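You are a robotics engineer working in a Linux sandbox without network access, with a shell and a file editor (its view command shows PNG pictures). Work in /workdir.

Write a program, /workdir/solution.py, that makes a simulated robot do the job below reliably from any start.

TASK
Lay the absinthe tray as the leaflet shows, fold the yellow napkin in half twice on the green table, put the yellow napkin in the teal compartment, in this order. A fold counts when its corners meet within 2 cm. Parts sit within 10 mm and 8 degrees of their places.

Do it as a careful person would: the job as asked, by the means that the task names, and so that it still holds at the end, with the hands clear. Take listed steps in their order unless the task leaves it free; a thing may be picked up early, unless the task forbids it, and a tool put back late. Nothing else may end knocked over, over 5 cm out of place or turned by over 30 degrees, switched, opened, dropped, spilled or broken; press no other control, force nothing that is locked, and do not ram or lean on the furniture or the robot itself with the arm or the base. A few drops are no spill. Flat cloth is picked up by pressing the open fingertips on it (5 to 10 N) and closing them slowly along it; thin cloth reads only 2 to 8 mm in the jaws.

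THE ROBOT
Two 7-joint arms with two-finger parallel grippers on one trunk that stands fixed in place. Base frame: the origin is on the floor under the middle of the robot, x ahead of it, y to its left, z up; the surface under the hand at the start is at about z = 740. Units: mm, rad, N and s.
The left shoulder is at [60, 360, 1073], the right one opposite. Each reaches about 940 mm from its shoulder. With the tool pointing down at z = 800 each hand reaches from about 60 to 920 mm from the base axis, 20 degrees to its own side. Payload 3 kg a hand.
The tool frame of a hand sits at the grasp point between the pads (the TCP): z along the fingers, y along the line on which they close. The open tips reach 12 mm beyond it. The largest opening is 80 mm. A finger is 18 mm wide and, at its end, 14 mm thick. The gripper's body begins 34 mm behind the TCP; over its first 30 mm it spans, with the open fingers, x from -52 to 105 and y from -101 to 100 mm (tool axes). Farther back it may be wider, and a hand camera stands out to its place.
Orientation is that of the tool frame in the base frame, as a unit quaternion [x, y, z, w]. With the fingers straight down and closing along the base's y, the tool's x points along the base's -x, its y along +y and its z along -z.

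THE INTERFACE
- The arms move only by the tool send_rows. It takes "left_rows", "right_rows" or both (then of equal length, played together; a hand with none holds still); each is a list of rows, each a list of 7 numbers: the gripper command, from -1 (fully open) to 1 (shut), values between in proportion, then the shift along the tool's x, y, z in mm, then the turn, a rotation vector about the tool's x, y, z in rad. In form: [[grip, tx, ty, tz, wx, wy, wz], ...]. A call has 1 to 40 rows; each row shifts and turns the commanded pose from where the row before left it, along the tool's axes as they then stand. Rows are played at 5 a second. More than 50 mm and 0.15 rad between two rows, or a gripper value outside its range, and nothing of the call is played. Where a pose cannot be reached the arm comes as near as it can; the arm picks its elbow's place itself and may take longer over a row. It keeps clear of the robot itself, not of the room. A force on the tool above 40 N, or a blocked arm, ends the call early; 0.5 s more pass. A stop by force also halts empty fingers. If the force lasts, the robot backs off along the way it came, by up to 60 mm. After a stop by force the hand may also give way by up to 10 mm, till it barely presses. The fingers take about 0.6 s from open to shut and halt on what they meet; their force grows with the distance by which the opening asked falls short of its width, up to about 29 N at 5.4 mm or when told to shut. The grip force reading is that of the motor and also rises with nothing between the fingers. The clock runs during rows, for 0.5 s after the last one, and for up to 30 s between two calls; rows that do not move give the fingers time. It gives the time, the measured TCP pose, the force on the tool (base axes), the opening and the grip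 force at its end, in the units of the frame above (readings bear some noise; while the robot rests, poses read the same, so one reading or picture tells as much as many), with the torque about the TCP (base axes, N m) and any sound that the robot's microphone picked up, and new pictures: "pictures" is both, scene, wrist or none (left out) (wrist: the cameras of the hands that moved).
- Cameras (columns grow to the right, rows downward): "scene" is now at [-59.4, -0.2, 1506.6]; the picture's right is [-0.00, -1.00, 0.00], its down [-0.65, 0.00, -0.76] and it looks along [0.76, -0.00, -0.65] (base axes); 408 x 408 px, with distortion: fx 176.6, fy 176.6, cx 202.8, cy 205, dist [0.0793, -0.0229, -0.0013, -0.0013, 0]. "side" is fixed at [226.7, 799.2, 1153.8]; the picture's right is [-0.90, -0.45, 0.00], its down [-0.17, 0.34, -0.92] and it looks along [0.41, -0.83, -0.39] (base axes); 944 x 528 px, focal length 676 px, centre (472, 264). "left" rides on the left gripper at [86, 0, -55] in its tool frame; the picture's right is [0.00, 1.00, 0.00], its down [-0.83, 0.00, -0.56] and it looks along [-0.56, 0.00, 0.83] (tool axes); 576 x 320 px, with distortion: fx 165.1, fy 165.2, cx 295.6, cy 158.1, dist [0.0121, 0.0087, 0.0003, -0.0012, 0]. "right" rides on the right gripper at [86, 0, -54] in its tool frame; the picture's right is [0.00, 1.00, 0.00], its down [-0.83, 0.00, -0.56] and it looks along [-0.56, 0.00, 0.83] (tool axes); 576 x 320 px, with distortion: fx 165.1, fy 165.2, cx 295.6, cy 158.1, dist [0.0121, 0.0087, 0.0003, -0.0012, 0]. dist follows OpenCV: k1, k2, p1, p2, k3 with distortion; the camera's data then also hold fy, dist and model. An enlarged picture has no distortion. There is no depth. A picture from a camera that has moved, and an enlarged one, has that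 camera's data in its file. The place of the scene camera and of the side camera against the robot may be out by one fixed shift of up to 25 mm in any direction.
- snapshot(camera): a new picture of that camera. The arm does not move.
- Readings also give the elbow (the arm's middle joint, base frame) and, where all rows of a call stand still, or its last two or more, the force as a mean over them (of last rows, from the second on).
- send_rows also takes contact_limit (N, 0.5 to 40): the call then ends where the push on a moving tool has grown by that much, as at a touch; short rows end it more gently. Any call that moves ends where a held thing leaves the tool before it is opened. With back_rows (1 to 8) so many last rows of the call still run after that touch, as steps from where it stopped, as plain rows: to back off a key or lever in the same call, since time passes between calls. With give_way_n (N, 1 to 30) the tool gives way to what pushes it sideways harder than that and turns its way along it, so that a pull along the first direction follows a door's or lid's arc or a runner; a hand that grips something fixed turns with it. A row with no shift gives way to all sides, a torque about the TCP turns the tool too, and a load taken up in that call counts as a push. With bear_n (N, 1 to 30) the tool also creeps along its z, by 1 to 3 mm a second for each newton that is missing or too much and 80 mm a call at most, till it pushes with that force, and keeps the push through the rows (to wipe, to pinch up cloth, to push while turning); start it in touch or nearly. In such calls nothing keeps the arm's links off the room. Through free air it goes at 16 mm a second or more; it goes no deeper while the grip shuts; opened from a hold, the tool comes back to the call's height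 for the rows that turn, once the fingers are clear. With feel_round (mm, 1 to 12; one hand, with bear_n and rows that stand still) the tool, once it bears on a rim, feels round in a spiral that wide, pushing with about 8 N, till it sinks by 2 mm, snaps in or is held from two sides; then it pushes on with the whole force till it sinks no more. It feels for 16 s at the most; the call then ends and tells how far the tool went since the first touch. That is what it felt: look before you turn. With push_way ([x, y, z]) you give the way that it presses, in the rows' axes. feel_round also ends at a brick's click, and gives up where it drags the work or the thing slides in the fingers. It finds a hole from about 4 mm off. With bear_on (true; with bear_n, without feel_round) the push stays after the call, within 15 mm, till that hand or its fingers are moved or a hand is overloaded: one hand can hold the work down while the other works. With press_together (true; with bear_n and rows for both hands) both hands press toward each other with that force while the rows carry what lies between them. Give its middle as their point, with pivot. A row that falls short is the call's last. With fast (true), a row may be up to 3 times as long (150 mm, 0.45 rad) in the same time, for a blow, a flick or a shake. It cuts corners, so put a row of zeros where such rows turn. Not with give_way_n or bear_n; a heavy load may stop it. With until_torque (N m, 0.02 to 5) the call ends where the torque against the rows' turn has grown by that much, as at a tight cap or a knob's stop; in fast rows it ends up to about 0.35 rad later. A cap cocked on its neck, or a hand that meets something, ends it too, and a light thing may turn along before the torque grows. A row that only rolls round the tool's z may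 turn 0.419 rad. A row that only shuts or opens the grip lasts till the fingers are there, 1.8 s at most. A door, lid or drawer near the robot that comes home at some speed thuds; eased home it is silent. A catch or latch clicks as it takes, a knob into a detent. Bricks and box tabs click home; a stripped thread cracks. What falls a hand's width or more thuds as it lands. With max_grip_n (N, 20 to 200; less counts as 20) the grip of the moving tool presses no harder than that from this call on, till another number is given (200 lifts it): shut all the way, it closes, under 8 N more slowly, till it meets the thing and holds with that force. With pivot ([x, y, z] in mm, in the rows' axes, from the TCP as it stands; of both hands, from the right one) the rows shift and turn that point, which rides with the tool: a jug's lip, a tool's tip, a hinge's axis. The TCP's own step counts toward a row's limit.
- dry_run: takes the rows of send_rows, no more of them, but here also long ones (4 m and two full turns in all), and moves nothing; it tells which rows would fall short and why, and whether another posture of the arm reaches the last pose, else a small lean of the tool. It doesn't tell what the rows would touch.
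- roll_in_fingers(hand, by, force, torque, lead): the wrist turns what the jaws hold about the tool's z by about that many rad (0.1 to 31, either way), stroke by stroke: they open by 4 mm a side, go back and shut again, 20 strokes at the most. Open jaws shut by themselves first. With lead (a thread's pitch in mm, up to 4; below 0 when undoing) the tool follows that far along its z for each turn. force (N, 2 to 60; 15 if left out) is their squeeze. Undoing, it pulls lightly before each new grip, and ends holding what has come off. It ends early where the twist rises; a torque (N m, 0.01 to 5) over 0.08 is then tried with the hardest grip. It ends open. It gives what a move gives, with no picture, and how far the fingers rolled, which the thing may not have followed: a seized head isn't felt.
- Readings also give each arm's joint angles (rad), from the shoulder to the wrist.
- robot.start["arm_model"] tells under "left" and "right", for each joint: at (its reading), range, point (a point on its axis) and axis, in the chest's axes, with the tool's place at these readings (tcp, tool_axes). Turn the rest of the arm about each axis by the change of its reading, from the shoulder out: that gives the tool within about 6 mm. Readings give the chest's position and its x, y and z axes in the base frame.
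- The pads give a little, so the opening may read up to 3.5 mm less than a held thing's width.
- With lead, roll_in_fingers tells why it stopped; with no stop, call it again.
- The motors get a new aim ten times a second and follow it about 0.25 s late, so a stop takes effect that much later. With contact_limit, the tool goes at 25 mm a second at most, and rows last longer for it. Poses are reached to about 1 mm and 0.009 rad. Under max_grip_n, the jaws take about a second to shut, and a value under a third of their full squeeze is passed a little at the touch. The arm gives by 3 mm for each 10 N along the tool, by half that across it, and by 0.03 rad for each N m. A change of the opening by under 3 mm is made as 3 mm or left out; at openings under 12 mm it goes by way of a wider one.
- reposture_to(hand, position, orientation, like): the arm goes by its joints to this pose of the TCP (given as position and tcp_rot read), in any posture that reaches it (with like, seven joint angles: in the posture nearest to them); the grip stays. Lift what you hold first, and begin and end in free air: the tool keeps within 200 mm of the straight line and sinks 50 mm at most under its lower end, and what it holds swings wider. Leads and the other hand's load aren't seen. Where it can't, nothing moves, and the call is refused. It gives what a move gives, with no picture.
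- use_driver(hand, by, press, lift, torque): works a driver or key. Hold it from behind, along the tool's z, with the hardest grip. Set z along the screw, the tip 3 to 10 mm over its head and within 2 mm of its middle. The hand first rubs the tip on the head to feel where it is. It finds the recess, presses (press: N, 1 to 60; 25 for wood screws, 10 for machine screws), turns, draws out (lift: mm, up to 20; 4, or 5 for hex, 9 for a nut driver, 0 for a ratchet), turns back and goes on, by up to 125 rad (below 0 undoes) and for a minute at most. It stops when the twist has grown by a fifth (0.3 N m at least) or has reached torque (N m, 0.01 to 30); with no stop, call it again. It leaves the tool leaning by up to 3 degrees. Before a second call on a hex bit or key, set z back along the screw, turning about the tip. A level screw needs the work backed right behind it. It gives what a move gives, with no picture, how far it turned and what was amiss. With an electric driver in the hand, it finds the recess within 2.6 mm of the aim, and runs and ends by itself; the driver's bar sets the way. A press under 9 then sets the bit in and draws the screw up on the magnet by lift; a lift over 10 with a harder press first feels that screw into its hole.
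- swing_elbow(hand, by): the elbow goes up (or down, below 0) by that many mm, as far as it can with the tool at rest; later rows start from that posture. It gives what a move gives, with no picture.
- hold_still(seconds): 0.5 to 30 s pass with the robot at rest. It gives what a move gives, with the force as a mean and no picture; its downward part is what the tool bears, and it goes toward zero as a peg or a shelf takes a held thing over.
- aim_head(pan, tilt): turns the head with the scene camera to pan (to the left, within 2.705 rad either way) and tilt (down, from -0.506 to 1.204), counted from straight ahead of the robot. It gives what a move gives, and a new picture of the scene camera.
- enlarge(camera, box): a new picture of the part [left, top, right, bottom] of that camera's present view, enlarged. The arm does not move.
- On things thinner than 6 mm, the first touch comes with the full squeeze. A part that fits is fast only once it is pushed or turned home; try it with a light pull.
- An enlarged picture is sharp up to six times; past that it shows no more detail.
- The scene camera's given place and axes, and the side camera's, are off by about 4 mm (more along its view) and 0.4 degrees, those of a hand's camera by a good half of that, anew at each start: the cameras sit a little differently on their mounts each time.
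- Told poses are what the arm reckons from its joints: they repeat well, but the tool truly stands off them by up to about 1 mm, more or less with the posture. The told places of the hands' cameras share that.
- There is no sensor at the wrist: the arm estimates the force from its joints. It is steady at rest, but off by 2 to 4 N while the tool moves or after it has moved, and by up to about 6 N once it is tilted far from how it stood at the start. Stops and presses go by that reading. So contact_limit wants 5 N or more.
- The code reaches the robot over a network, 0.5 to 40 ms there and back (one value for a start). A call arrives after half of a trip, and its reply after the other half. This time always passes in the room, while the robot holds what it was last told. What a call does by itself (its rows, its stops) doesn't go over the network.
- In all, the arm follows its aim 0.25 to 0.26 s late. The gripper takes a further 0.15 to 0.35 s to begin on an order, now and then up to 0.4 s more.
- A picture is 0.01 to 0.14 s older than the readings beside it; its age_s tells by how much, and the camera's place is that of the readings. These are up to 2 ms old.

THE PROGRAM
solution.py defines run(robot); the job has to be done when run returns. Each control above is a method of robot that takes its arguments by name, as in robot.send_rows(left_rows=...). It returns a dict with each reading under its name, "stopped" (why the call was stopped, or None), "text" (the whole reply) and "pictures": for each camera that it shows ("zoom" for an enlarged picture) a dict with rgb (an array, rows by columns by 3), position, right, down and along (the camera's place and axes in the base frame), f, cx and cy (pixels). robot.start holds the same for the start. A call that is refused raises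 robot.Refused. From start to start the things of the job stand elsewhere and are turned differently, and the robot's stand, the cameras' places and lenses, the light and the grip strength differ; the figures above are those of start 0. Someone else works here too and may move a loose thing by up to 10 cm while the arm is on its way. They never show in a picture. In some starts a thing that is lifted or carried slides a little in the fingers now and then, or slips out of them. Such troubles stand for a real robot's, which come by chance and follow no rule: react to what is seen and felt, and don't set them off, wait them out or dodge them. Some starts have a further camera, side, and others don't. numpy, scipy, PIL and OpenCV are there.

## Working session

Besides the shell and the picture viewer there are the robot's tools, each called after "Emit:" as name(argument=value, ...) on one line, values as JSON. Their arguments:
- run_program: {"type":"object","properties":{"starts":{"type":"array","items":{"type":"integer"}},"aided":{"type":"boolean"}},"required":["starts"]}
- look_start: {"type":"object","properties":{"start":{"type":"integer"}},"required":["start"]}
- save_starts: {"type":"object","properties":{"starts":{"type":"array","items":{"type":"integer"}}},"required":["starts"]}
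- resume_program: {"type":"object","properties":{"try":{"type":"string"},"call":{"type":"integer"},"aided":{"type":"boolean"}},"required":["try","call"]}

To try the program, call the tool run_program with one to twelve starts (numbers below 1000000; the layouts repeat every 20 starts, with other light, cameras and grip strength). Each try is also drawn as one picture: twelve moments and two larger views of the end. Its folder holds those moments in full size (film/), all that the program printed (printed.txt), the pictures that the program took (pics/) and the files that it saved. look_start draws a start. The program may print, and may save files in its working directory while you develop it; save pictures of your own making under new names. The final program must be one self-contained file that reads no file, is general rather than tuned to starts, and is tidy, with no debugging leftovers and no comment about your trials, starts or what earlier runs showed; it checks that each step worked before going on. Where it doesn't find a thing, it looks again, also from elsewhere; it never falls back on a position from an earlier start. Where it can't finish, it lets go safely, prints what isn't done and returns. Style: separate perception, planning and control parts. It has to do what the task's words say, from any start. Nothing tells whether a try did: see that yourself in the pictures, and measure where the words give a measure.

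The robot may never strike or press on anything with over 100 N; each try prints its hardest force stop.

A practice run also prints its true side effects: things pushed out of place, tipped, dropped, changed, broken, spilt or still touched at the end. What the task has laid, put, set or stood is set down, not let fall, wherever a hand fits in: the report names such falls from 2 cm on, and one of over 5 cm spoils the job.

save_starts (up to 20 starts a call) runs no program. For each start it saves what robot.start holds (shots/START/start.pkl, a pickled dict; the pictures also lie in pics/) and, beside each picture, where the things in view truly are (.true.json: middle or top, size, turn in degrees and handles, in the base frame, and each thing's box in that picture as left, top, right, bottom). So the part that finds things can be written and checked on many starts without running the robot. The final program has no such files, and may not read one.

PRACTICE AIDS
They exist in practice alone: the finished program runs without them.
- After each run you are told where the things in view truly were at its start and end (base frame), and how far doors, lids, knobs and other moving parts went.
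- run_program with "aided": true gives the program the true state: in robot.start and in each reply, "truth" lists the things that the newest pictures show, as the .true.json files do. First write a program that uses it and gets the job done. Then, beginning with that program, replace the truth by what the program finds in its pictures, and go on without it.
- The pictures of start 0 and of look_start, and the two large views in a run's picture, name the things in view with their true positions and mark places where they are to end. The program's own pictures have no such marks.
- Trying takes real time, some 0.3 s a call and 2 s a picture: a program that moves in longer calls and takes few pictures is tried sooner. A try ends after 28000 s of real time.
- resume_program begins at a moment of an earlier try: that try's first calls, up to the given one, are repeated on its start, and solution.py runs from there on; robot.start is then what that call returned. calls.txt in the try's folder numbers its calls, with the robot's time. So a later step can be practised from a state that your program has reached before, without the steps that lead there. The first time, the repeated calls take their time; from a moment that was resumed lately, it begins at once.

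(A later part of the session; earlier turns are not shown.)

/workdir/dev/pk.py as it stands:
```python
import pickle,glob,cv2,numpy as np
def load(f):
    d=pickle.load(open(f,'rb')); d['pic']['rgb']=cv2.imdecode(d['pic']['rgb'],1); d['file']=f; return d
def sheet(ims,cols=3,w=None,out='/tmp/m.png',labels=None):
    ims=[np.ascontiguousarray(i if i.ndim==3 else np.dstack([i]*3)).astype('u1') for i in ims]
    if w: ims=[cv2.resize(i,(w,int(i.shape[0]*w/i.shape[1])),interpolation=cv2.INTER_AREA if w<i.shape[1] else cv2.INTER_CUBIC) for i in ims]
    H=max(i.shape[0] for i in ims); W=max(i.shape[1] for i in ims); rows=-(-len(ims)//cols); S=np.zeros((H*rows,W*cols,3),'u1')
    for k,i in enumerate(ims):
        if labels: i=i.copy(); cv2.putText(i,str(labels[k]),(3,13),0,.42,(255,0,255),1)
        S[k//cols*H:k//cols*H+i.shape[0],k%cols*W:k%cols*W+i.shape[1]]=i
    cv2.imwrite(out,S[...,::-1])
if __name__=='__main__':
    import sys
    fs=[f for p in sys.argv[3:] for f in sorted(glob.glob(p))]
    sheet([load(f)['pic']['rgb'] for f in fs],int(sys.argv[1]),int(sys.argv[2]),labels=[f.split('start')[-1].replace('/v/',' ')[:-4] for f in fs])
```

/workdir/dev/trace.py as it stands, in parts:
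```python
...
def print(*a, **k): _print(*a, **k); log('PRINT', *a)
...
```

```bash
cd /workdir; for r in runs/066_start4{32,33,34,35,36,37}; do echo == $r; grep -E "VARIANT|NAP (strip|took|pinch|tips|clamp|diag|end|lies)|LANE|PRINT" $r/log.txt | cut -c1-120; done; for p in carafe saucer glass spoon cube; do echo $p; grep -h "LAID $p\|OFF $p" runs/06[56]*/log.txt | awk '{printf "%s%s ", ($1=="OFF"?"OFF":""), $6}'; echo; done
```

```text
== runs/066_start432
VARIANT [-9, -9] 38 #0
PRINT Looking again: stopped in row 5 (right hand): the held thing left the tool; the commanded pose is now the measured
LANE F 268.90 [472.9,-80.] cpu 0.3 #148
NAP pinch 2.40 2.20 #153
NAP strip -42.86 [[-2,153],[4,146],[0,-154],[-2,-151]] #163
NAP took left 13.60 #171
NAP took right 7.50 #176
NAP pinch 2.90 2.00 #178
LANE F 268.90 [506.9,40.] cpu 0.4 #180
NAP tips S 78.0 [[42,23],[-1,-20],[-28,-11],[-12,7]] seen 23.5 n 3 x-F 95 #183
NAP tips S 44.7 [[10,7],[17,-22],[-23,-1],[-3,16]] seen 26.4 n 3 x-F 96 #189
NAP tips S 48.7 [[9,5],[20,-21],[-24,0],[-5,16]] seen 25.6 n 4 x-F 97 #194
NAP tips S 49.8 [[10,9],[21,-21],[-26,-3],[-6,15]] seen 28.1 n 3 x-F 97 #199
NAP tips S 49.7 [[8,2],[19,-22],[-24,2],[-3,19]] seen 28.2 n 3 x-F 98 #205
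NAP tips S 49.7 [[10,4],[19,-22],[-25,0],[-4,18]] seen 27.2 n 3 x-F 96 #210
NAP tips S 51.3 [[9,4],[20,-22],[-26,0],[-3,17]] seen 27.7 n 3 x-F 98 #215
NAP tips S 47.4 [[12,2],[17,-20],[-25,2],[-3,16]] seen 25.0 n 3 x-F 96 #220
NAP tips S 49.3 [[13,4],[18,-20],[-26,2],[-4,14]] seen 25.0 n 3 x-F 94 #233
NAP tips S 50.7 [[13,4],[19,-20],[-27,2],[-5,15]] seen 25.6 n 3 x-F -28 #235
NAP tips S 50.0 [[14,4],[19,-20],[-27,1],[-6,15]] seen 24.8 n 3 x-F -44 #237
NAP clamp False 79.40 lean 22 F [1.4,-1.,0.2] #247
NAP clamp True 2.90 lean 23 F [-0.3,-6.1,26.2] #258
NAP diagonal -4.3 off -4.6 #258
NAP end S 96.5 [[8,25],[22,-65],[-22,13],[-7,27]] True centre [15.4,-12.2,14.] t 555.60 #269
NAP lies centre [-19.5,-2.3,14.] corners [50.9,22.5,2.2] way -95 #269
== runs/066_start433
VARIANT [-6, -3] 30 #0
PRINT Looking again: stopped in row 5 (right hand): the held thing left the tool; the commanded pose is now the measured
PRINT Looking again: stopped in row 5 (right hand): the held thing left the tool; the commanded pose is now the measured
PRINT Looking again: stopped in row 6 (right hand): the held thing left the tool; the commanded pose is now the measured
LANE F 368.05 [572.1,-20.] cpu 0.2 #237
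NAP pinch 2.50 2.20 #242
NAP strip -42.91 [[-1,153],[5,146],[1,-154],[-2,-149]] #251
NAP took left 3.60 #259
NAP took right 2.00 #272
NAP pinch 3.50 1.90 #274
LANE F 368.05 [566.1,60.] cpu 0.2 #276
NAP tips S 31.2 [[8,-12],[-1,-16],[-4,13],[-3,15]] seen 0.2 n 2 x-F 61 #279
NAP tips S 30.6 [[9,-12],[-1,-16],[-5,14],[-3,14]] seen 1.2 n 2 x-F 59 #290
NAP tips S 30.5 [[8,-12],[-1,-16],[-4,14],[-3,14]] seen 0.8 n 2 x-F -2 #292
NAP tips S 30.8 [[8,-12],[-1,-16],[-4,14],[-2,14]] seen 1.0 n 2 x-F -30 #294
NAP clamp True 3.50 lean 33 F [3.4,-3.5,3.6] #301
NAP diagonal 9.3 off -5.0 #301
NAP end S 26.0 [[8,-11],[-1,-12],[-6,11],[0,12]] True centre [13.6,8.4,6.] t 655.30 #312
NAP lies centre [-3.7,-15.6,6.] corners [83.8,8.7,1.] way -160 #312
== runs/066_start434
VARIANT [-9, -9] 30 #0
LANE F 415.32 [619.3,-60.] cpu 0.1 #145
NAP pinch 2.30 2.10 #150
NAP strip -43.02 [[-3,153],[3,145],[1,-155],[-4,-151]] #159
NAP took left 2.90 #168
NAP took right 3.00 #173
NAP pinch 2.90 3.00 #175
LANE F 415.32 [613.3,60.] cpu 0.1 #177
NAP tips S 32.8 [[5,6],[-6,-6],[-8,-14],[9,14]] seen 34.8 n 5 x-F 56 #180
NAP tips S 32.3 [[4,3],[-5,-5],[-9,-12],[10,14]] seen 33.5 n 9 x-F 56 #183
NAP tips S 32.2 [[4,2],[-5,-6],[-9,-11],[11,15]] seen 34.3 n 8 x-F 56 #187
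NAP tips S 33.3 [[4,3],[-5,-6],[-9,-12],[10,15]] seen 34.3 n 8 x-F 55 #191
NAP tips S 32.1 [[4,3],[-4,-5],[-10,-11],[10,13]] seen 34.2 n 8 x-F 56 #195
NAP tips S 32.2 [[4,2],[-4,-4],[-10,-11],[10,14]] seen 33.3 n 7 x-F 55 #199
NAP tips S 33.3 [[4,3],[-4,-3],[-9,-13],[10,14]] seen 34.4 n 4 x-F 55 #203
NAP tips S 33.3 [[4,3],[-3,-4],[-10,-13],[9,14]] seen 32.8 n 4 x-F 56 #207
NAP tips S 33.3 [[5,3],[-3,-4],[-11,-13],[9,14]] seen 33.3 n 5 x-F 55 #219
NAP tips S 32.4 [[5,3],[-3,-4],[-10,-13],[9,14]] seen 33.7 n 4 x-F -38 #221
NAP tips S 33.4 [[4,3],[-3,-4],[-11,-13],[9,13]] seen 33.8 n 4 x-F -44 #223
NAP clamp True 4.80 lean 32 F [2.6,-0.9,3.2] #230
NAP diagonal 7.8 off -15.4 #230
NAP end S 29.4 [[3,6],[-3,-3],[-8,-14],[8,10]] True centre [-1.7,0.7,3.] t 520.30 #240
NAP lies centre [-0.7,1.7,3.] corners [91.6,17.1,1.2] way -145 #240
== runs/066_start435
VARIANT [-6, -6] 38 #0
LANE F 462.45 [666.4,-20.] cpu 0.1 #144
NAP pinch 2.30 2.30 #149
NAP strip -43.20 [[-2,153],[4,145],[0,-154],[-3,-150]] #158
NAP took left 3.30 #166
NAP took right 3.00 #171
NAP pinch 3.30 3.00 #173
LANE F 462.45 [660.4,60.] cpu 0.2 #175
NAP tips S 11.6 [[7,3],[2,-5],[-4,0],[-5,3]] seen 0.5 n 3 x-F 39 #178
NAP tips S 12.2 [[7,3],[2,-6],[-4,0],[-5,3]] seen 0.5 n 3 x-F 35 #189
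NAP tips S 12.2 [[7,2],[2,-5],[-4,0],[-5,3]] seen 0.0 n 2 x-F -42 #191
NAP tips S 12.7 [[7,2],[2,-5],[-4,0],[-5,3]] seen 1.0 n 2 x-F -62 #193
NAP clamp True 5.60 lean 32 F [2.5,-0.4,3.3] #200
NAP diagonal 6.4 off 0.7 #200
NAP end S 17.0 [[8,5],[1,-3],[-2,-1],[-7,-1]] True centre [6.8,11.4,4.] t 458.50 #210
NAP lies centre [3.3,-12.9,4.] corners [93.3,1.3,5.] way 1 #210
== runs/066_start436
VARIANT [-6, -6] 38 #0
PRINT Looking again: stopped in row 4 (right hand): the held thing left the tool; the commanded pose is now the measured
LANE F 268.81 [552.8,-20.] cpu 0.2 #136
NAP pinch 2.20 2.10 #141
NAP strip -43.39 [[-1,151],[6,142],[2,-154],[-2,-152]] #151
NAP took left 3.20 #159
NAP took right 2.00 #172
NAP pinch 3.10 2.00 #174
LANE F 268.81 [546.8,80.] cpu 0.2 #176
NAP tips S 39.0 [[5,-6],[12,-18],[-8,9],[-10,15]] seen 0.8 n 2 x-F 140 #179
NAP tips S 43.1 [[5,-7],[13,-20],[-7,10],[-11,16]] seen 0.0 n 2 x-F 141 #190
NAP tips S 43.0 [[6,-7],[12,-20],[-7,11],[-11,16]] seen 1.0 n 2 x-F -26 #192
NAP tips S 43.1 [[6,-7],[12,-19],[-7,10],[-11,17]] seen 0.6 n 2 x-F -44 #194
NAP clamp False 80.00 lean 22 F [1.4,0.4,0.5] #205
NAP clamp True 5.20 lean 23 F [2.6,1.3,18.2] #216
NAP diagonal 8.4 off -1.9 #216
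NAP end S 91.5 [[53,34],[3,-34],[-22,-5],[-34,4]] True centre [-9.3,4.1,7.] t 451.60 #226
NAP lies centre [3.7,-9.5,7.] corners [84.5,-20.,0.8] way 117 #226
== runs/066_start437
VARIANT [-6, -3] 30 #0
LANE F 414.32 [658.3,100.] cpu 0.2 #136
NAP pinch 1.90 1.90 #141
NAP strip -43.46 [[-1,152],[5,144],[1,-153],[-2,-151]] #150
NAP took left 3.70 #158
NAP took right 2.80 #163
NAP pinch 3.40 2.80 #165
LANE F 414.32 [612.3,160.] cpu 0.1 #167
NAP tips S 15.0 [[6,4],[2,-3],[-5,-5],[-3,3]] seen 2.0 n 2 x-F 53 #170
PRINT Looking again: the right hand fell short #180
PRINT Looking again: the right hand fell short #200
PRINT Looking again: the right hand fell short #221
PRINT Looking again: the right hand fell short #241
PRINT Not done: putting the napkin in the teal compartment (given up after 4 tries) #256
carafe
[-1.4,1.5,0.,0.] [1.4,-0.6,0.,-0.] [1.8,0.3,0.,-0.] [-4.2,1.9,0.,0.] [-2.2,-2.5,0.,0.] [-1.3,-2.8,0.,-0.] [0.,-1.9,0.,-0.] [1.4,-3.9,0.,-0.] [0.9,0.2,0.,-0.] [1.6,-0.8,0.,0.] [0.4,-1.2,0.,-0.] [1.9,1.7,0.,-0.] [-0.2,0.2,0.,-0.] [3.1,-3.1,0.,-0.] [-1.5,0.2,0.,-0.] [0.5,-0.9,0.,0.] [-1.5,-0.2,0.,-0.] [-1.2,-2.2,0.,-0.] 
saucer
[-5.1,-1.8,0.,-0.] [1.1,-0.6,0.,-0.] [-0.2,-0.2,0.,0.] [-0.,-5.4,0.,-0.] [-4.3,-6.5,0.,-0.] OFF[4.7,-3.6,0.,-0.] [4.7,-3.6,0.,-0.] [1.7,-2.7,0.,0.] [-2.1,-1.8,0.,-0.] [2.6,1.8,0.,-0.] [1.5,0.2,0.,0.] [-4.1,-1.7,0.,0.] [-0.7,-2.2,0.,-0.] [-3.,1.1,0.,-0.] [4.7,-3.1,0.,0.] [1.3,3.2,0.,-0.] [1.,-2.,0.,0.] [0.4,0.2,0.,0.] [-0.2,-2.4,0.,-0.] 
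glass
[-3.3,-1.1,0.,-0.] [0.9,-1.5,0.,-0.] [-0.2,-0.2,0.,0.] [-1.6,-3.1,0.,-0.] [-3.9,-4.3,0.,-0.] [1.7,-2.7,0.,0.] [-0.1,-2.8,0.,0.] [1.9,5.9,0.,-0.] [2.5,0.2,0.,0.] [-1.9,-1.1,0.,-0.] [2.,0.3,0.,-0.] [-1.6,1.2,0.,0.] [1.6,-1.2,0.,-0.] [0.5,2.,0.,0.] [-1.1,-1.3,0.,0.] [-1.1,-1.3,0.,0.] [-0.2,-2.4,0.,-0.] 
spoon
[-0.1,-1.3,0.,1.] [0.9,-0.3,0.,-0.] [0.8,-1.2,0.,0.] [-2.6,-2.6,0.,0.] [-3.3,-4.3,0.,1.] [-0.,-3.3,0.,1.] [0.2,-3.3,0.,0.] [2.3,8.1,0.,-1.] [0.8,-1.8,0.,0.] [-1.6,0.9,0.,-0.] [0.6,0.3,0.,-1.] [-2.6,1.,0.,0.] [0.,-2.7,0.,-1.] [0.5,1.6,0.,1.] [-2.,-1.5,0.,0.] [1.1,-1.5,0.,1.] [-0.9,-1.7,0.,0.] 
cube
[-0.4,-0.1,0.,1.] [0.1,-0.4,0.,-1.] [1.6,-2.4,0.,0.] [-1.8,-4.1,0.,-1.] [-7.2,-3.1,0.,1.] [-0.3,-2.6,0.,1.] [-0.9,-3.4,0.,0.] [3.1,7.8,0.,-1.] [0.5,-3.8,0.,1.] [-1.8,-0.1,0.,-1.] [0.5,-1.4,0.,-1.] [-1.8,2.6,0.,0.] [2.,-2.1,0.,-1.] [-1.1,-0.3,0.,0.] [-1.8,-0.5,0.,0.] [-0.2,-1.,0.,1.] [-2.6,-0.9,0.,0.] 
```

```bash
cd /workdir; ls runs/066_start431 runs/066_start431/v | head -80; cat shots/0/pics/000_scene.true.json 2>/dev/null | python3 -c "
import json,sys
for t in json.load(sys.stdin):
    if 'napkin' in t['name']: print(t)"
```

```text
runs/066_start431:
calls.txt
film
film.png
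log.txt
pics
printed.txt
solution.py
tape.pkl
v

runs/066_start431/v:
000_survey.pkl
001_survey.pkl
002_survey.pkl
003_survey.pkl
004_survey.pkl
005_survey.pkl
006_survey.pkl
007_survey.pkl
008_rings.pkl
009_find_carafe.pkl
010_find_carafe.pkl
011_find_carafe.pkl
012_find_carafe.pkl
013_survey.pkl
014_survey.pkl
015_survey.pkl
016_survey.pkl
017_survey.pkl
018_survey.pkl
019_survey.pkl
020_survey.pkl
021_find_carafe.pkl
022_find_carafe.pkl
023_hover_tray.pkl
024_find_carafe.pkl
025_find_saucer.pkl
026_find_saucer.pkl
027_find_saucer.pkl
028_survey.pkl
029_survey.pkl
030_survey.pkl
031_survey.pkl
032_survey.pkl
033_survey.pkl
034_survey.pkl
035_survey.pkl
036_find_saucer.pkl
037_find_saucer.pkl
038_find_saucer.pkl
039_hover_tray.pkl
040_find_saucer.pkl
041_find_glass.pkl
042_find_glass.pkl
043_find_glass.pkl
044_find_glass.pkl
045_hover_saucer.pkl
046_find_glass.pkl
047_find_spoon.pkl
048_find_spoon.pkl
049_find_spoon.pkl
050_find_spoon.pkl
051_hover_glass.pkl
052_find_spoon.pkl
053_find_cube.pkl
054_find_cube.pkl
055_hover_spoon.pkl
056_find_cube.pkl
057_flat.pkl
058_side.pkl
059_side.pkl
060_strip.pkl
061_tips.pkl
062_folded.pkl
063_tips.pkl
064_tips.pkl
065_tips.pkl
066_over.pkl
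067_hang.pklTraceback (most recent call last):
  File "<string>", line 4, in <module>
    if 'napkin' in t['name']: print(t)
                   ~^^^^^^^^
TypeError: string indices must be integers, not 'str'
```

```bash
cd /workdir; python3 - <<'E'
import pickle
d=pickle.load(open('runs/066_start431/v/060_strip.pkl','rb'))
for t in d['raw']:
    if 'napkin' in t['name']: print(t)
E
python3 dev/pk.py 4 480 'runs/066_start43[1346]/v/*strip.pkl' 'runs/066_start43[1346]/v/*folded.pkl' 
```

```text
{'name': 'yellow napkin', 'centre': [630.0, 18.0, 741.0], 'corners': [[784.0, 71.0, 751.0], [685.0, 182.0, 742.0], [477.0, -38.0, 741.0], [579.0, -142.0, 755.0]], 'top_z': 757.0, 'own_corners': [[685.0, 182.0, 742.0], [477.0, -38.0, 741.0], [477.0, -46.0, 741.0], [685.0, 172.0, 741.0]], 'lies_open': 0.54}
```

View /tmp/m.png

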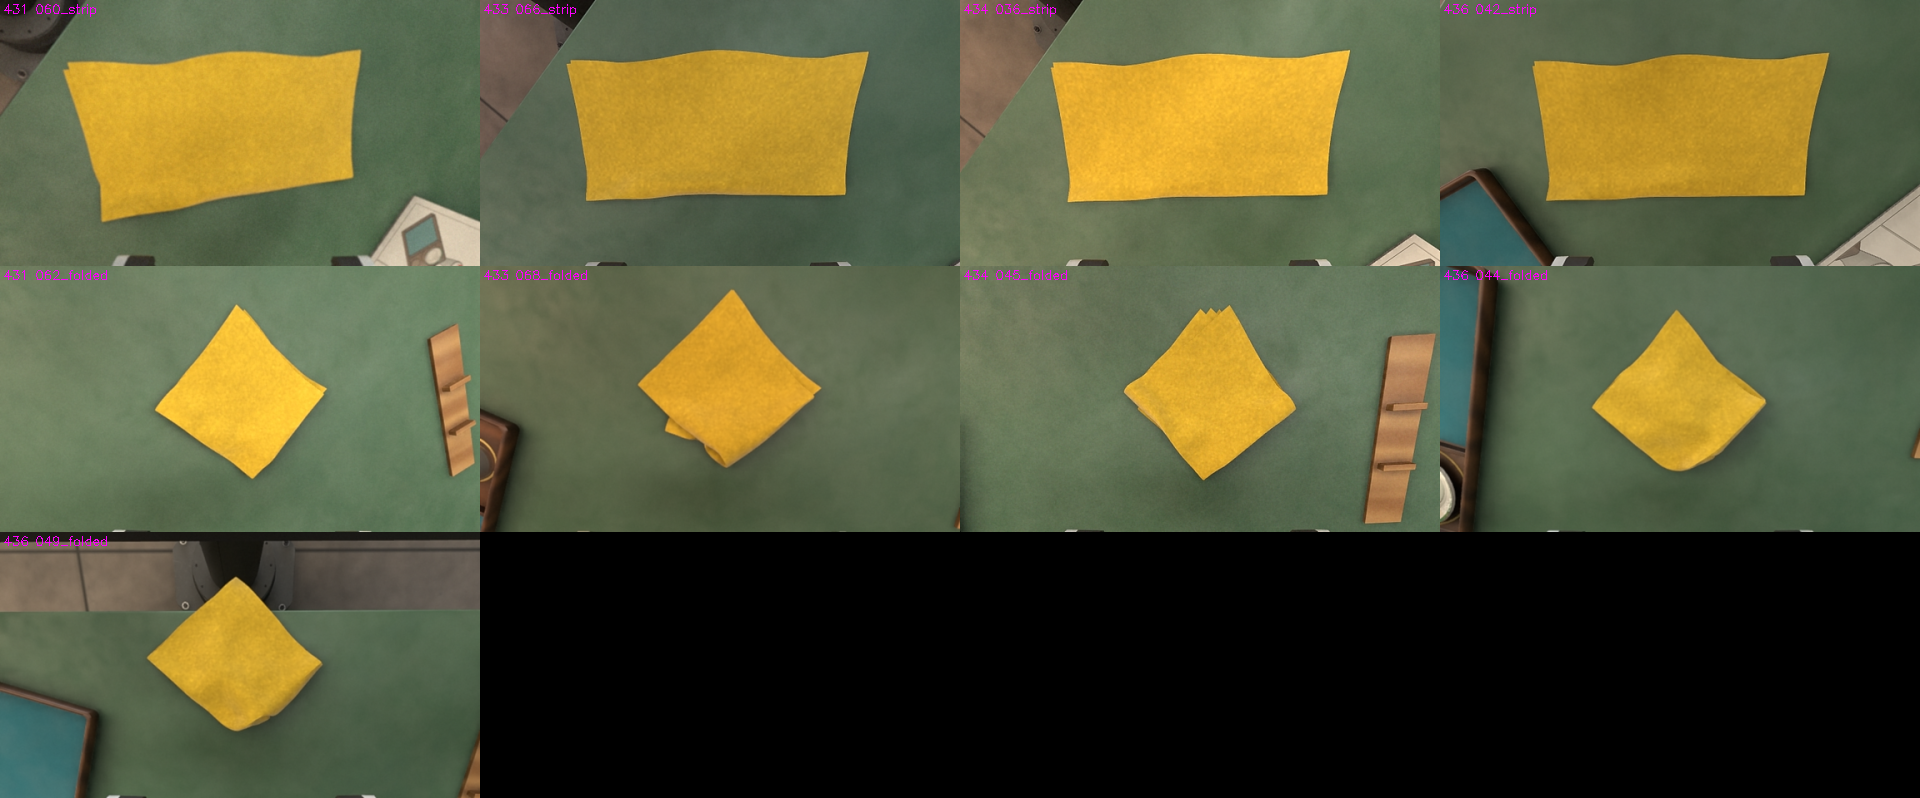

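```bash
cd /workdir; for i in $(seq 14 38); do echo "=== e$i"; grep -nE "VAR|variant|^V *=|^CASES|^P *=" dev/e$i.py | cut -c1-260 | head -4; done
```

```text
=== e14
4:    p=P[variant('e14')]; print(p)
=== e15
4:    p=P[variant('e15')]; print(p)
=== e16
4:    v=variant('e16'); p=dict(F=8,near=11,far=34); p.update(P[v]); print(P[v])
=== e17
4:    v=variant('e17'); print(P[v])
=== e18
3:    v=variant('e18'); P=[dict(atO=3,shift=3),dict(atO=3,shift=0),dict(atO=3,shift=3,oc=-4),dict(atO=3,shift=0,oc=-4)][v%4]
=== e19
3:    v=variant('e19')
=== e20
3:    v=variant('e20'); P=dict(atO=[-3,0][v%2],FO=[3,6][v//2%2],FC=[2,3.5,5][v//4%3])
=== e21
=== e22
3:    v=variant('e22'); P=[dict(rise=0),dict(rise=25),dict(rise=50,atC=110),dict(rise=25,wc=28),dict(mode='both',atC=140,wc=60,FC=3.5),dict(mode='both',wc=30,FC=3.5)][v%6]
=== e23
3:    v=variant('e23'); P=dict(rise=25,wc=46,FC=3,atC=[116,128][v%2],**[dict(atO=1,FO=4),dict(atO=2,FO=7),dict(atO=4,FO=8)][v//2%3]); G=[(28,70),(42,44)][v//6]
=== e24
3:    v=variant('e24'); P=dict(rise=25,wc=46,FC=3,atC=[128,136][v%2],atO=3,FO=7,oc=-5); G=[(35,4),(50,4),(35,8),(50,8),(35,6,10,25),(35,6,10,0,0)][v//2]
=== e25
3:    v=variant('e25'); P=dict(rise=25,wc=46,FC=3,atC=128,atO=3,FO=7,oc=-1)
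=== e26
=== e27
2:    d=Dev(robot); v=variant('e27'); X,g,c,l=frame2(d); n=np.cross(up,g)
=== e28
=== e29
2:    d=Dev(robot); v=variant('e29'); dist,F=[(45,10),(62,18),(80,22)][v%3]
=== e30
3:    v=variant('e30'); P=dict(rise=25,wc=46,FC=3,atC=128,atO=3,FO=7,oc=-1)
=== e31
2:    d=Dev(robot); v=variant('e31'); sgn=[-1,1][v%2]; dist=30
=== e32
=== e33
3:    v=variant('e33'); P=dict(rise=25,wc=46,FC=3,atC=128,atO=3,FO=7,oc=-1)
=== e34
3:    v=variant('e34'); P=dict(rise=25,wc=46,FC=3,atC=128,atO=3,FO=7,oc=-1)
=== e35
3:    v=variant('e35'); P=dict(rise=25,wc=46,FC=3,atC=128,atO=3,FO=7,oc=-1)
=== e36
=== e37
3:    v=variant('e37'); P=dict(rise=25,wc=46,FC=3,atC=128,atO=3,FO=7,oc=-1)
=== e38
3:    v=variant('e38'); P=dict(rise=25,wc=46,FC=3,atC=128,atO=3,FO=7,oc=-1)
```

```bash
cd /workdir; ls runs | sed 's/_start.*//' | uniq -c | awk '{printf "%s:%s ", $2,$1}'; echo; cat dev/e38.py | head -120
```

```text
002:1 003:1 004:1 005:1 006:2 007:3 008:6 009:4 010:4 011:1 012:1 013:1 014:4 015:1 016:1 017:8 018:4 019:4 020:4 021:4 022:12 023:6 024:2 025:12 026:1 027:1 028:1 029:12 030:12 031:12 032:6 033:1 034:1 035:1 036:1 037:1 038:1 039:1 040:1 041:1 042:1 043:1 044:1 045:12 046:1 047:1 048:1 049:12 050:12 051:6 052:4 053:1 054:9 055:12 056:1 057:6 058:1 059:12 060:4 061:12 062:12 063:6 064:12 065:6 066:12 
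def run(robot):
    d=Dev(robot); d.zoom('scene',[650,-150,740],700); H=('left','right')
    v=variant('e38'); P=dict(rise=25,wc=46,FC=3,atC=128,atO=3,FO=7,oc=-1)
    front=d.T('table')['top'][0]-350
    fold1r(d,[front+165,0],math.radians(-45),away=True); home(d)
    log(d,'f1',V(math.pi/4),V(-math.pi/4),P=v)
    roll,endz=[(0,8),(.35,14),(.7,45)][v//4]
    c,l=lay9(d,*grab5(d,pics=False,**P),np.array([front+255,-70,0]),0,y0=[0,30][v%2],roll=roll,endz=endz)
    let_go(d,c,l); LOG[-1].pop('P'); d.zoom('scene',[front+100,-30,740],260)
    if v%4<2: stroke(d,c,l,c*6-l*[5,2][v%2],[1.5,5][v//4%2],'str')
    push_out2(d,front,36)
    tau=math.radians([21,32,45][v%3]); side=-1
    edge_clamp2(d,front,tau,side=side); peel(d,tau,side)
    o,ex,ey=tray_frame(d); air_lay2(d,o-ey*66,unit(-ex-ey))
```

```bash
cd /workdir; for i in 5 6 7 8 9 10 11 12 13 14 15 16 17 21 22; do echo "=== e$i"; cut -c1-220 dev/e$i.py | head -14; done
```

```text
=== e5
def run(robot):
    d=Dev(robot); t0=time.time(); H=('left','right'); v=variant('e5b')
    # phi: closing direction, turned from the fold direction toward the inside
    phi,w,a,b,anch=[(0,44,30,12,True),(0,40,14,12,False),(45,46,28,28,True),(90,46,12,31,True),(-45,40,26,26,False),(0,36,23,12,True)][v]
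    print('variant',v,phi,w,a,b,anch)
    clear_carafe(d)
    C=d.nap(); NL,NR,FR,FL=C; M=C.mean(0)
    f=unit((NL-FL)+(NR-FR)); side={'left':unit(FR-FL),'right':unit(FL-FR)}; src={'left':FL,'right':FR}
    spec={}
    for h in H:
        c=f*math.cos(math.radians(phi))+side[h]*math.sin(math.radians(phi))
        yaw=math.atan2(c[1],c[0])-math.pi/2
        mid=-0.6 if h=='left' else 0.6
        yaw=(yaw-mid+math.pi/2)%math.pi-math.pi/2+mid
=== e6
def run(robot):
    d=Dev(robot); t0=time.time(); H=('left','right'); v=variant('e6')
    w,b,F,lay=[(50,22,7,-1),(60,22,7,1),(70,22,7,-1),(79,35,7,1)][v]
    print('variant',v,w,b,F,lay)
    C=d.nap(); NL,NR,FR,FL=C; M=C.mean(0)
    ex=unit((FL-NL)+(FR-NR)); ey=np.cross(up,ex); yaw=math.atan2(ex[1],ex[0])
    spec={'left':((NL+FL)/2-ey*b,tool(yaw-math.pi/2),w,ex),'right':((NR+FR)/2+ey*b,tool(yaw+math.pi/2),w,ex)}
    d.both({h:[(s[0]+up*200,s[1])] for h,s in spec.items()})
    pinch(d,spec,F,anchored=False)
    d.zoom('side',M,300); d.nap('shut')
    P={h:d.pose(h)[0] for h in H}
    top=152-w/2+25
    d.both({h:[(P[h]+up*top,None),(P[h]+up*top-ex*lay*80,None)] for h in H},step=15)
    d.zoom('side',M+up*80,330); d.nap('hang')
=== e7
def run(robot):
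    d=Dev(robot); t0=time.time(); v=variant('e7')
    w,off,F=[(60,72,7),(60,50,10),(70,72,10),(50,60,7)][v]
    print('variant',v,w,off,F)
    ex,ey=fold1(d,-1)
    d.zoom('scene',[600,0,740],380); C=d.nap('one'); NL,NR,FR,FL=C
    h='right'; H=(h,); c=C.mean(0)-ex*off; M=c; R=tool(math.atan2(ex[1],ex[0]))
    d.go(h,c+up*150,R)
    pinch(d,{h:(c,R,w,ey)},F,anchored=False)
    d.zoom('side',M,200); d.nap('shut')
    P=d.pose(h)[0]; lay=-ey; top=150
    d.path(h,[(P+up*top-lay*110,None)],step=15)
    d.zoom('side',M+up*80-lay*110,250); d.nap('hang')
    d.path(h,[(P+up*(top-50)-lay*40,None),(P+up*8+lay*80,None)],step=12)
=== e8
def run(robot):
    d=Dev(robot); h='right'; H=(h,); R=tool(0)
    d.go(h,[560,0,900],R)
    for w,off,F in [(60,18,7),(72,18,10),(60,30,14)]:
        d.zoom('scene',[650,0,740],380); C=d.nap('-- %s'%((w,off,F),)); NL,NR,FR,FL=C
        ey=unit(NL+FL-NR-FR); ex=np.cross(ey,up); R=tool(math.atan2(ex[1],ex[0]))
        c=C.mean(0)+ex*(off+8); c[2]=741
        d.g[h]=grip_for(w)
        d.path(h,[(c+up*70,R),(c+up*17,R)]); d.still(H,6,bear_n=F)
        d.zoom(h,c,55)
        d.grips(H,w/2,8,bear_n=F); d.zoom(h,c,55)
        d.grips(H,0,8,bear_n=F); d.g[h]=1; d.still(H,2); d.zoom(h,c,55); d.state(h,'shut'); d.nap()
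        d.go(h,c+up*60,step=12); d.zoom(h,c+up*40,60); d.state(h,'lift'); d.nap()
        d.go(h,c+up*15,step=12); d.still(H,4,bear_n=6); d.grips(H,w,10,bear_n=6); d.go(h,c+up*150,step=25)
=== e9
def fold2(d,near=8,far=18,F=10,w=60,pn=15,pf=5,lay=-1,look=True):
    H=('left','right')
    C=d.nap('f1'); NL,NR,FR,FL=C
    ey=unit(NL+FL-NR-FR); ey[2]=0; ex=np.cross(ey,up); yaw=math.atan2(ex[1],ex[0]); M=C.mean(0); M[2]=741
    d.g['left']=d.g['right']=grip_for(w)
    d.both({'right':[(M+up*130,tool(yaw))],'left':[(M+ey*300+ex*60+up*250,tool(yaw-math.pi/2))]})
    O=outline(d.zoom('right',M+ex*70,260))-M; s=O[abs(O@ey)<35]@ex
    a,b=np.median(s[s<70]),np.median(s[s>70]); print('edges',a,b)
    Rn=tool(yaw,math.radians(pn)); Rf=tool(yaw-math.pi,math.radians(pf))
    cn=M+ex*(a+near); cf=M+ex*(min(b,a+152)-far)
    d.both({'right':[(cn+up*80-ex*60,Rn)]*2,'left':[(cf+up*150+ey*200,tool(yaw-math.pi*0.9)),(cf+up*80,Rf)]})
    d.both({'right':[(cn+up*17,Rn)],'left':[(cf+up*17,Rf)]},step=25)
    d.still(H,6,bear_n=F); d.state('left'); d.state('right')
    if look: d.zoom('right',cn,55)
=== e10
def run(robot):
    d=Dev(robot); d.zoom('scene',[650,0,740],380)
    v=variant('e10'); th=math.radians([-45,45,-45,45][v]); drag=[40,40,70,70][v]; print('var',v)
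    front=d.T('table')['top'][0]-350
    fold1r(d,[front+175,0],th,drag=drag)
    d.both({'left':[([500,330,1000],tool(0))],'right':[([500,-330,1000],tool(0))]})
    d.zoom('scene',[front+175,0,740],380); d.nap('f1')
=== e11
def fold2(d,near=8,far=18,F=10,w=60,po=15,pc=10,lay=1,look=True,hang=147):
    H=('left','right')
    C=d.nap('f1'); NL,NR,FR,FL=C
    c=unit(NL+FL-NR-FR); c[2]=0; l=np.cross(up,c); M=C.mean(0); M[2]=741   # l: open edge -> crease
    ho,hc=('right','left') if l[1]>0 else ('left','right')
    yo=math.atan2(l[1],l[0]); yc=math.atan2(-l[1],-l[0])
    d.g['left']=d.g['right']=grip_for(w)
    d.go(ho,M+up*130+l*30,tool(yo))
    O=outline(d.zoom(ho,M+l*70,260))-M; s=O[abs(O@c)<35]@l
    a,b=np.median(s[s<70]),np.median(s[s>70]); print('edges %.1f %.1f'%(a,b))
    Ro=tool(yo,math.radians(po)); Rc=tool(yc,math.radians(pc))
    co=M+l*(a+near); cc=M+l*(min(b,a+155)-far)
    d.both({ho:[(co+up*80-l*30,Ro),(co+up*60,Ro)],hc:[(cc+up*150+l*100,Rc),(cc+up*60,Rc)]})
    d.both({ho:[(co+up*18,Ro)],hc:[(cc+up*18,Rc)]},step=25)
=== e12
def run(robot):
    d=Dev(robot); d.zoom('scene',[650,0,740],380)
    P=[dict(F=20),dict(F=20,po=5,pc=5),dict(F=27),dict(F=20,w=50),dict(F=20,w=70),dict(F=14,po=5,pc=5),dict(F=20,near=35),dict(F=20,speed=2)]
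    p=P[variant('e12')]; print(p)
    front=d.T('table')['top'][0]-350
    fold1r(d,[front+175,0],math.radians(-45))
    d.both({'left':[([500,330,1000],tool(0))],'right':[([500,-330,1000],tool(0))]})
    fold2(d,**p)
=== e13
def run(robot):
    d=Dev(robot); d.zoom('scene',[650,0,740],380)
    P=[(dict(slant=80),dict(F=8,near=10,far=28)),(dict(slant=80,delta=3),dict(F=8,near=10,far=28)),(dict(slant=40,delta=3),dict(F=12,near=12,far=28)),(dict(slant=0,delta=6),dict(F=12,near=12,far=28))]
    q,p=P[variant('e13')]; print(q,p)
    front=d.T('table')['top'][0]-350
    fold1r(d,[front+175,0],math.radians(-45),**q)
    d.both({'left':[([500,330,1000],tool(0))],'right':[([500,-330,1000],tool(0))]})
    fold2(d,po=15,pc=15,look=True,**p)
=== e14
def run(robot):
    d=Dev(robot); d.zoom('scene',[650,0,740],380); H=('left','right')
    P=[dict(F=12),dict(F=12,near=22),dict(F=14,far=36),dict(F=14,near=22,far=22)]
    p=P[variant('e14')]; print(p)
    front=d.T('table')['top'][0]-350
    fold1r(d,[front+185,0],math.radians(-45))
    d.both({'left':[([500,330,1000],tool(0))],'right':[([500,-330,1000],tool(0))]})
    ho,hc,c,l=grab2(d,**p)
    m=sum(d.pose(h)[0] for h in H)/2
    pair_move(d,H,[(m+up*25,0)],step=12,quiet=True)
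    pair_move(d,H,[(m+up*175,0)],step=15); d.still(H,4); report(d,'hang %.1f %.1f'%(d.last[ho+'_opening'],d.last[hc+'_opening']),c,l,True)
    d.both({ho:[(d.pose(ho)[0]-l*4,None)],hc:[(d.pose(hc)[0]+l*4,None)]},step=2);d.still(H,4); report(d,'taut %.1f %.1f'%(d.last[ho+'_opening'],d.last[hc+'_opening']),c,l,True)
    for h in(ho,hc): d.zoom(h,d.pose(h)[0]-up*60,200)
    for sgn,a,b in[(1,80,100),(-1,80,100),(1,110,130)]:
=== e15
def run(robot):
    d=Dev(robot); d.zoom('scene',[650,0,740],380); H=('left','right')
    P=[dict(F=8,near=9,far=34),dict(F=12,near=9,far=34),dict(F=8,near=13,far=34),dict(F=12,near=15,far=34)]
    p=P[variant('e15')]; print(p)
    front=d.T('table')['top'][0]-350
    fold1r(d,[front+175,0],math.radians(-45),away=True)
    d.both({'left':[([500,330,1000],tool(0))],'right':[([500,-330,1000],tool(0))]})
    ho,hc,c,l=grab2(d,**p)
    m=sum(d.pose(h)[0] for h in H)/2
    pair_move(d,H,[(m+up*25,0)],step=12,quiet=True)
    pair_move(d,H,[(m+up*175,0)],step=15)
    d.both({ho:[(d.pose(ho)[0]-l*3,None)],hc:[(d.pose(hc)[0]+l*3,None)]},step=2);d.still(H,4); report(d,'taut %.1f %.1f'%(d.last[ho+'_opening'],d.last[hc+'_opening']),c,l,True)
    for h in(ho,): d.zoom(h,d.pose(h)[0]-up*60,200)
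    for sgn,a,b in[(1,110,130)]:
=== e16
def run(robot):
    d=Dev(robot); d.zoom('scene',[650,0,740],380); H=('left','right')
    P=[dict(shift=0),dict(shift=6),dict(shift=-6),dict(shift=0,F=6)]
    v=variant('e16'); p=dict(F=8,near=11,far=34); p.update(P[v]); print(P[v])
    front=d.T('table')['top'][0]-350
    fold1r(d,[front+165,0],math.radians(-45),away=True); home(d)
    ho,hc,c,l=grab2(d,**p)
    P,u=lay2(d,ho,hc,c,l,a=120,b=90)
    h='right'; g=(P[ho]+P[hc])/2+l*8; g[2]=757; R=tool(math.atan2(-l[1],-l[0]))
    d.g[h]=grip_for(50); d.path(h,[(g+up*100,R)]); d.zoom(h,g-u*50,200)
    d.go(h,g-u*5,step=20); d.zoom(h,g,70); d.grip(h,0,6); d.still((h,),3); d.zoom(h,g,70); report(d,'regrip %.1f'%d.last[h+'_opening'],c,l)
    d.path(h,[(g+up*175-u*100,None)],step=15); d.still((h,),3); report(d,'hang %.1f'%d.last[h+'_opening'],c,l,True); d.zoom('scene',g+up*100-u*100,260)
    d.path(h,[(g+up*145-u*220,None),(g+up*100-u*115,None),(g+up*6,None)],step=15); d.grip(h,30,2); d.go(h,g+up*60); home(d)
    report(d,'again',c,l); d.zoom('scene',g-u*75,230)
=== e17
def run(robot):
    d=Dev(robot); d.zoom('scene',[650,0,740],380); H=('left','right')
    P=[{},dict(oc=-4),dict(atC=128),dict(atC=106,po=19,pc=19),dict(wc=48),dict(wc=72),dict(order=1),dict(order=2),dict(atO=2),dict(atO=9),dict(F=10),dict(speed=2)]
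    v=variant('e17'); print(P[v])
    front=d.T('table')['top'][0]-350
    fold1r(d,[front+165,0],math.radians(-45),away=True); home(d)
    ho,hc,c,l=grab3(d,**P[v])
    m=sum(d.pose(h)[0] for h in H)/2; u=c; a,b=130,90
    pair_move(d,H,[(m+up*25,0)],step=12,quiet=True)
    pair_move(d,H,[(m+up*175-u*a/2,0),(m+up*175-u*a,0)],step=15)
    d.both({ho:[(d.pose(ho)[0]-l*3,None)],hc:[(d.pose(hc)[0]+l*3,None)]},step=2);d.still(H,3)
    report(d,'taut %.1f %.1f'%(d.last[ho+'_opening'],d.last[hc+'_opening']),c,l,True)
    pair_move(d,H,[(m+up*150-u*a,0),(m+up*100+u*(b-125),0),(m+up*8+u*b,0)],step=15,quiet=True)
    d.grip(ho,30,2); d.path(ho,[(d.pose(ho)[0]+up*60,None),([450,330,950],tool(0))]); report(d,'laid',c,l)
=== e21
def run(robot):
    d=Dev(robot); H=('left','right'); m=sum(d.pose(h)[0] for h in H)/2
    for h in H: d.g[h]=grip_for(60)
    d.pics['side']=robot.snapshot(camera='side')['pictures']['side']
    def look(): d.zoom('side',m,170); d.zoom('left',d.pose('left')[0],90); d.zoom('right',d.pose('right')[0],90)
    d.grips(('left',),24,9); look()
    d.still(('left',),25); look()
    d.grips(('left',),0,6); d.still(('left',),3); look()
    d.grips(('right',),24,9); look()
    d.still(('right',),25); look()
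    d.grips(('right',),0,6); d.still(('right',),3); look()
    d.state('left'); d.state('right')
=== e22
def run(robot):
    d=Dev(robot); d.zoom('scene',[650,0,740],380); H=('left','right')
    v=variant('e22'); P=[dict(rise=0),dict(rise=25),dict(rise=50,atC=110),dict(rise=25,wc=28),dict(mode='both',atC=140,wc=60,FC=3.5),dict(mode='both',wc=30,FC=3.5)][v%6]
    front=d.T('table')['top'][0]-350
    fold1r(d,[front+165,0],math.radians(-45),away=True); home(d)
    log(d,'f1',V(math.pi/4),V(-math.pi/4),P=P)
    lay3(d,*grab5(d,**P))
```

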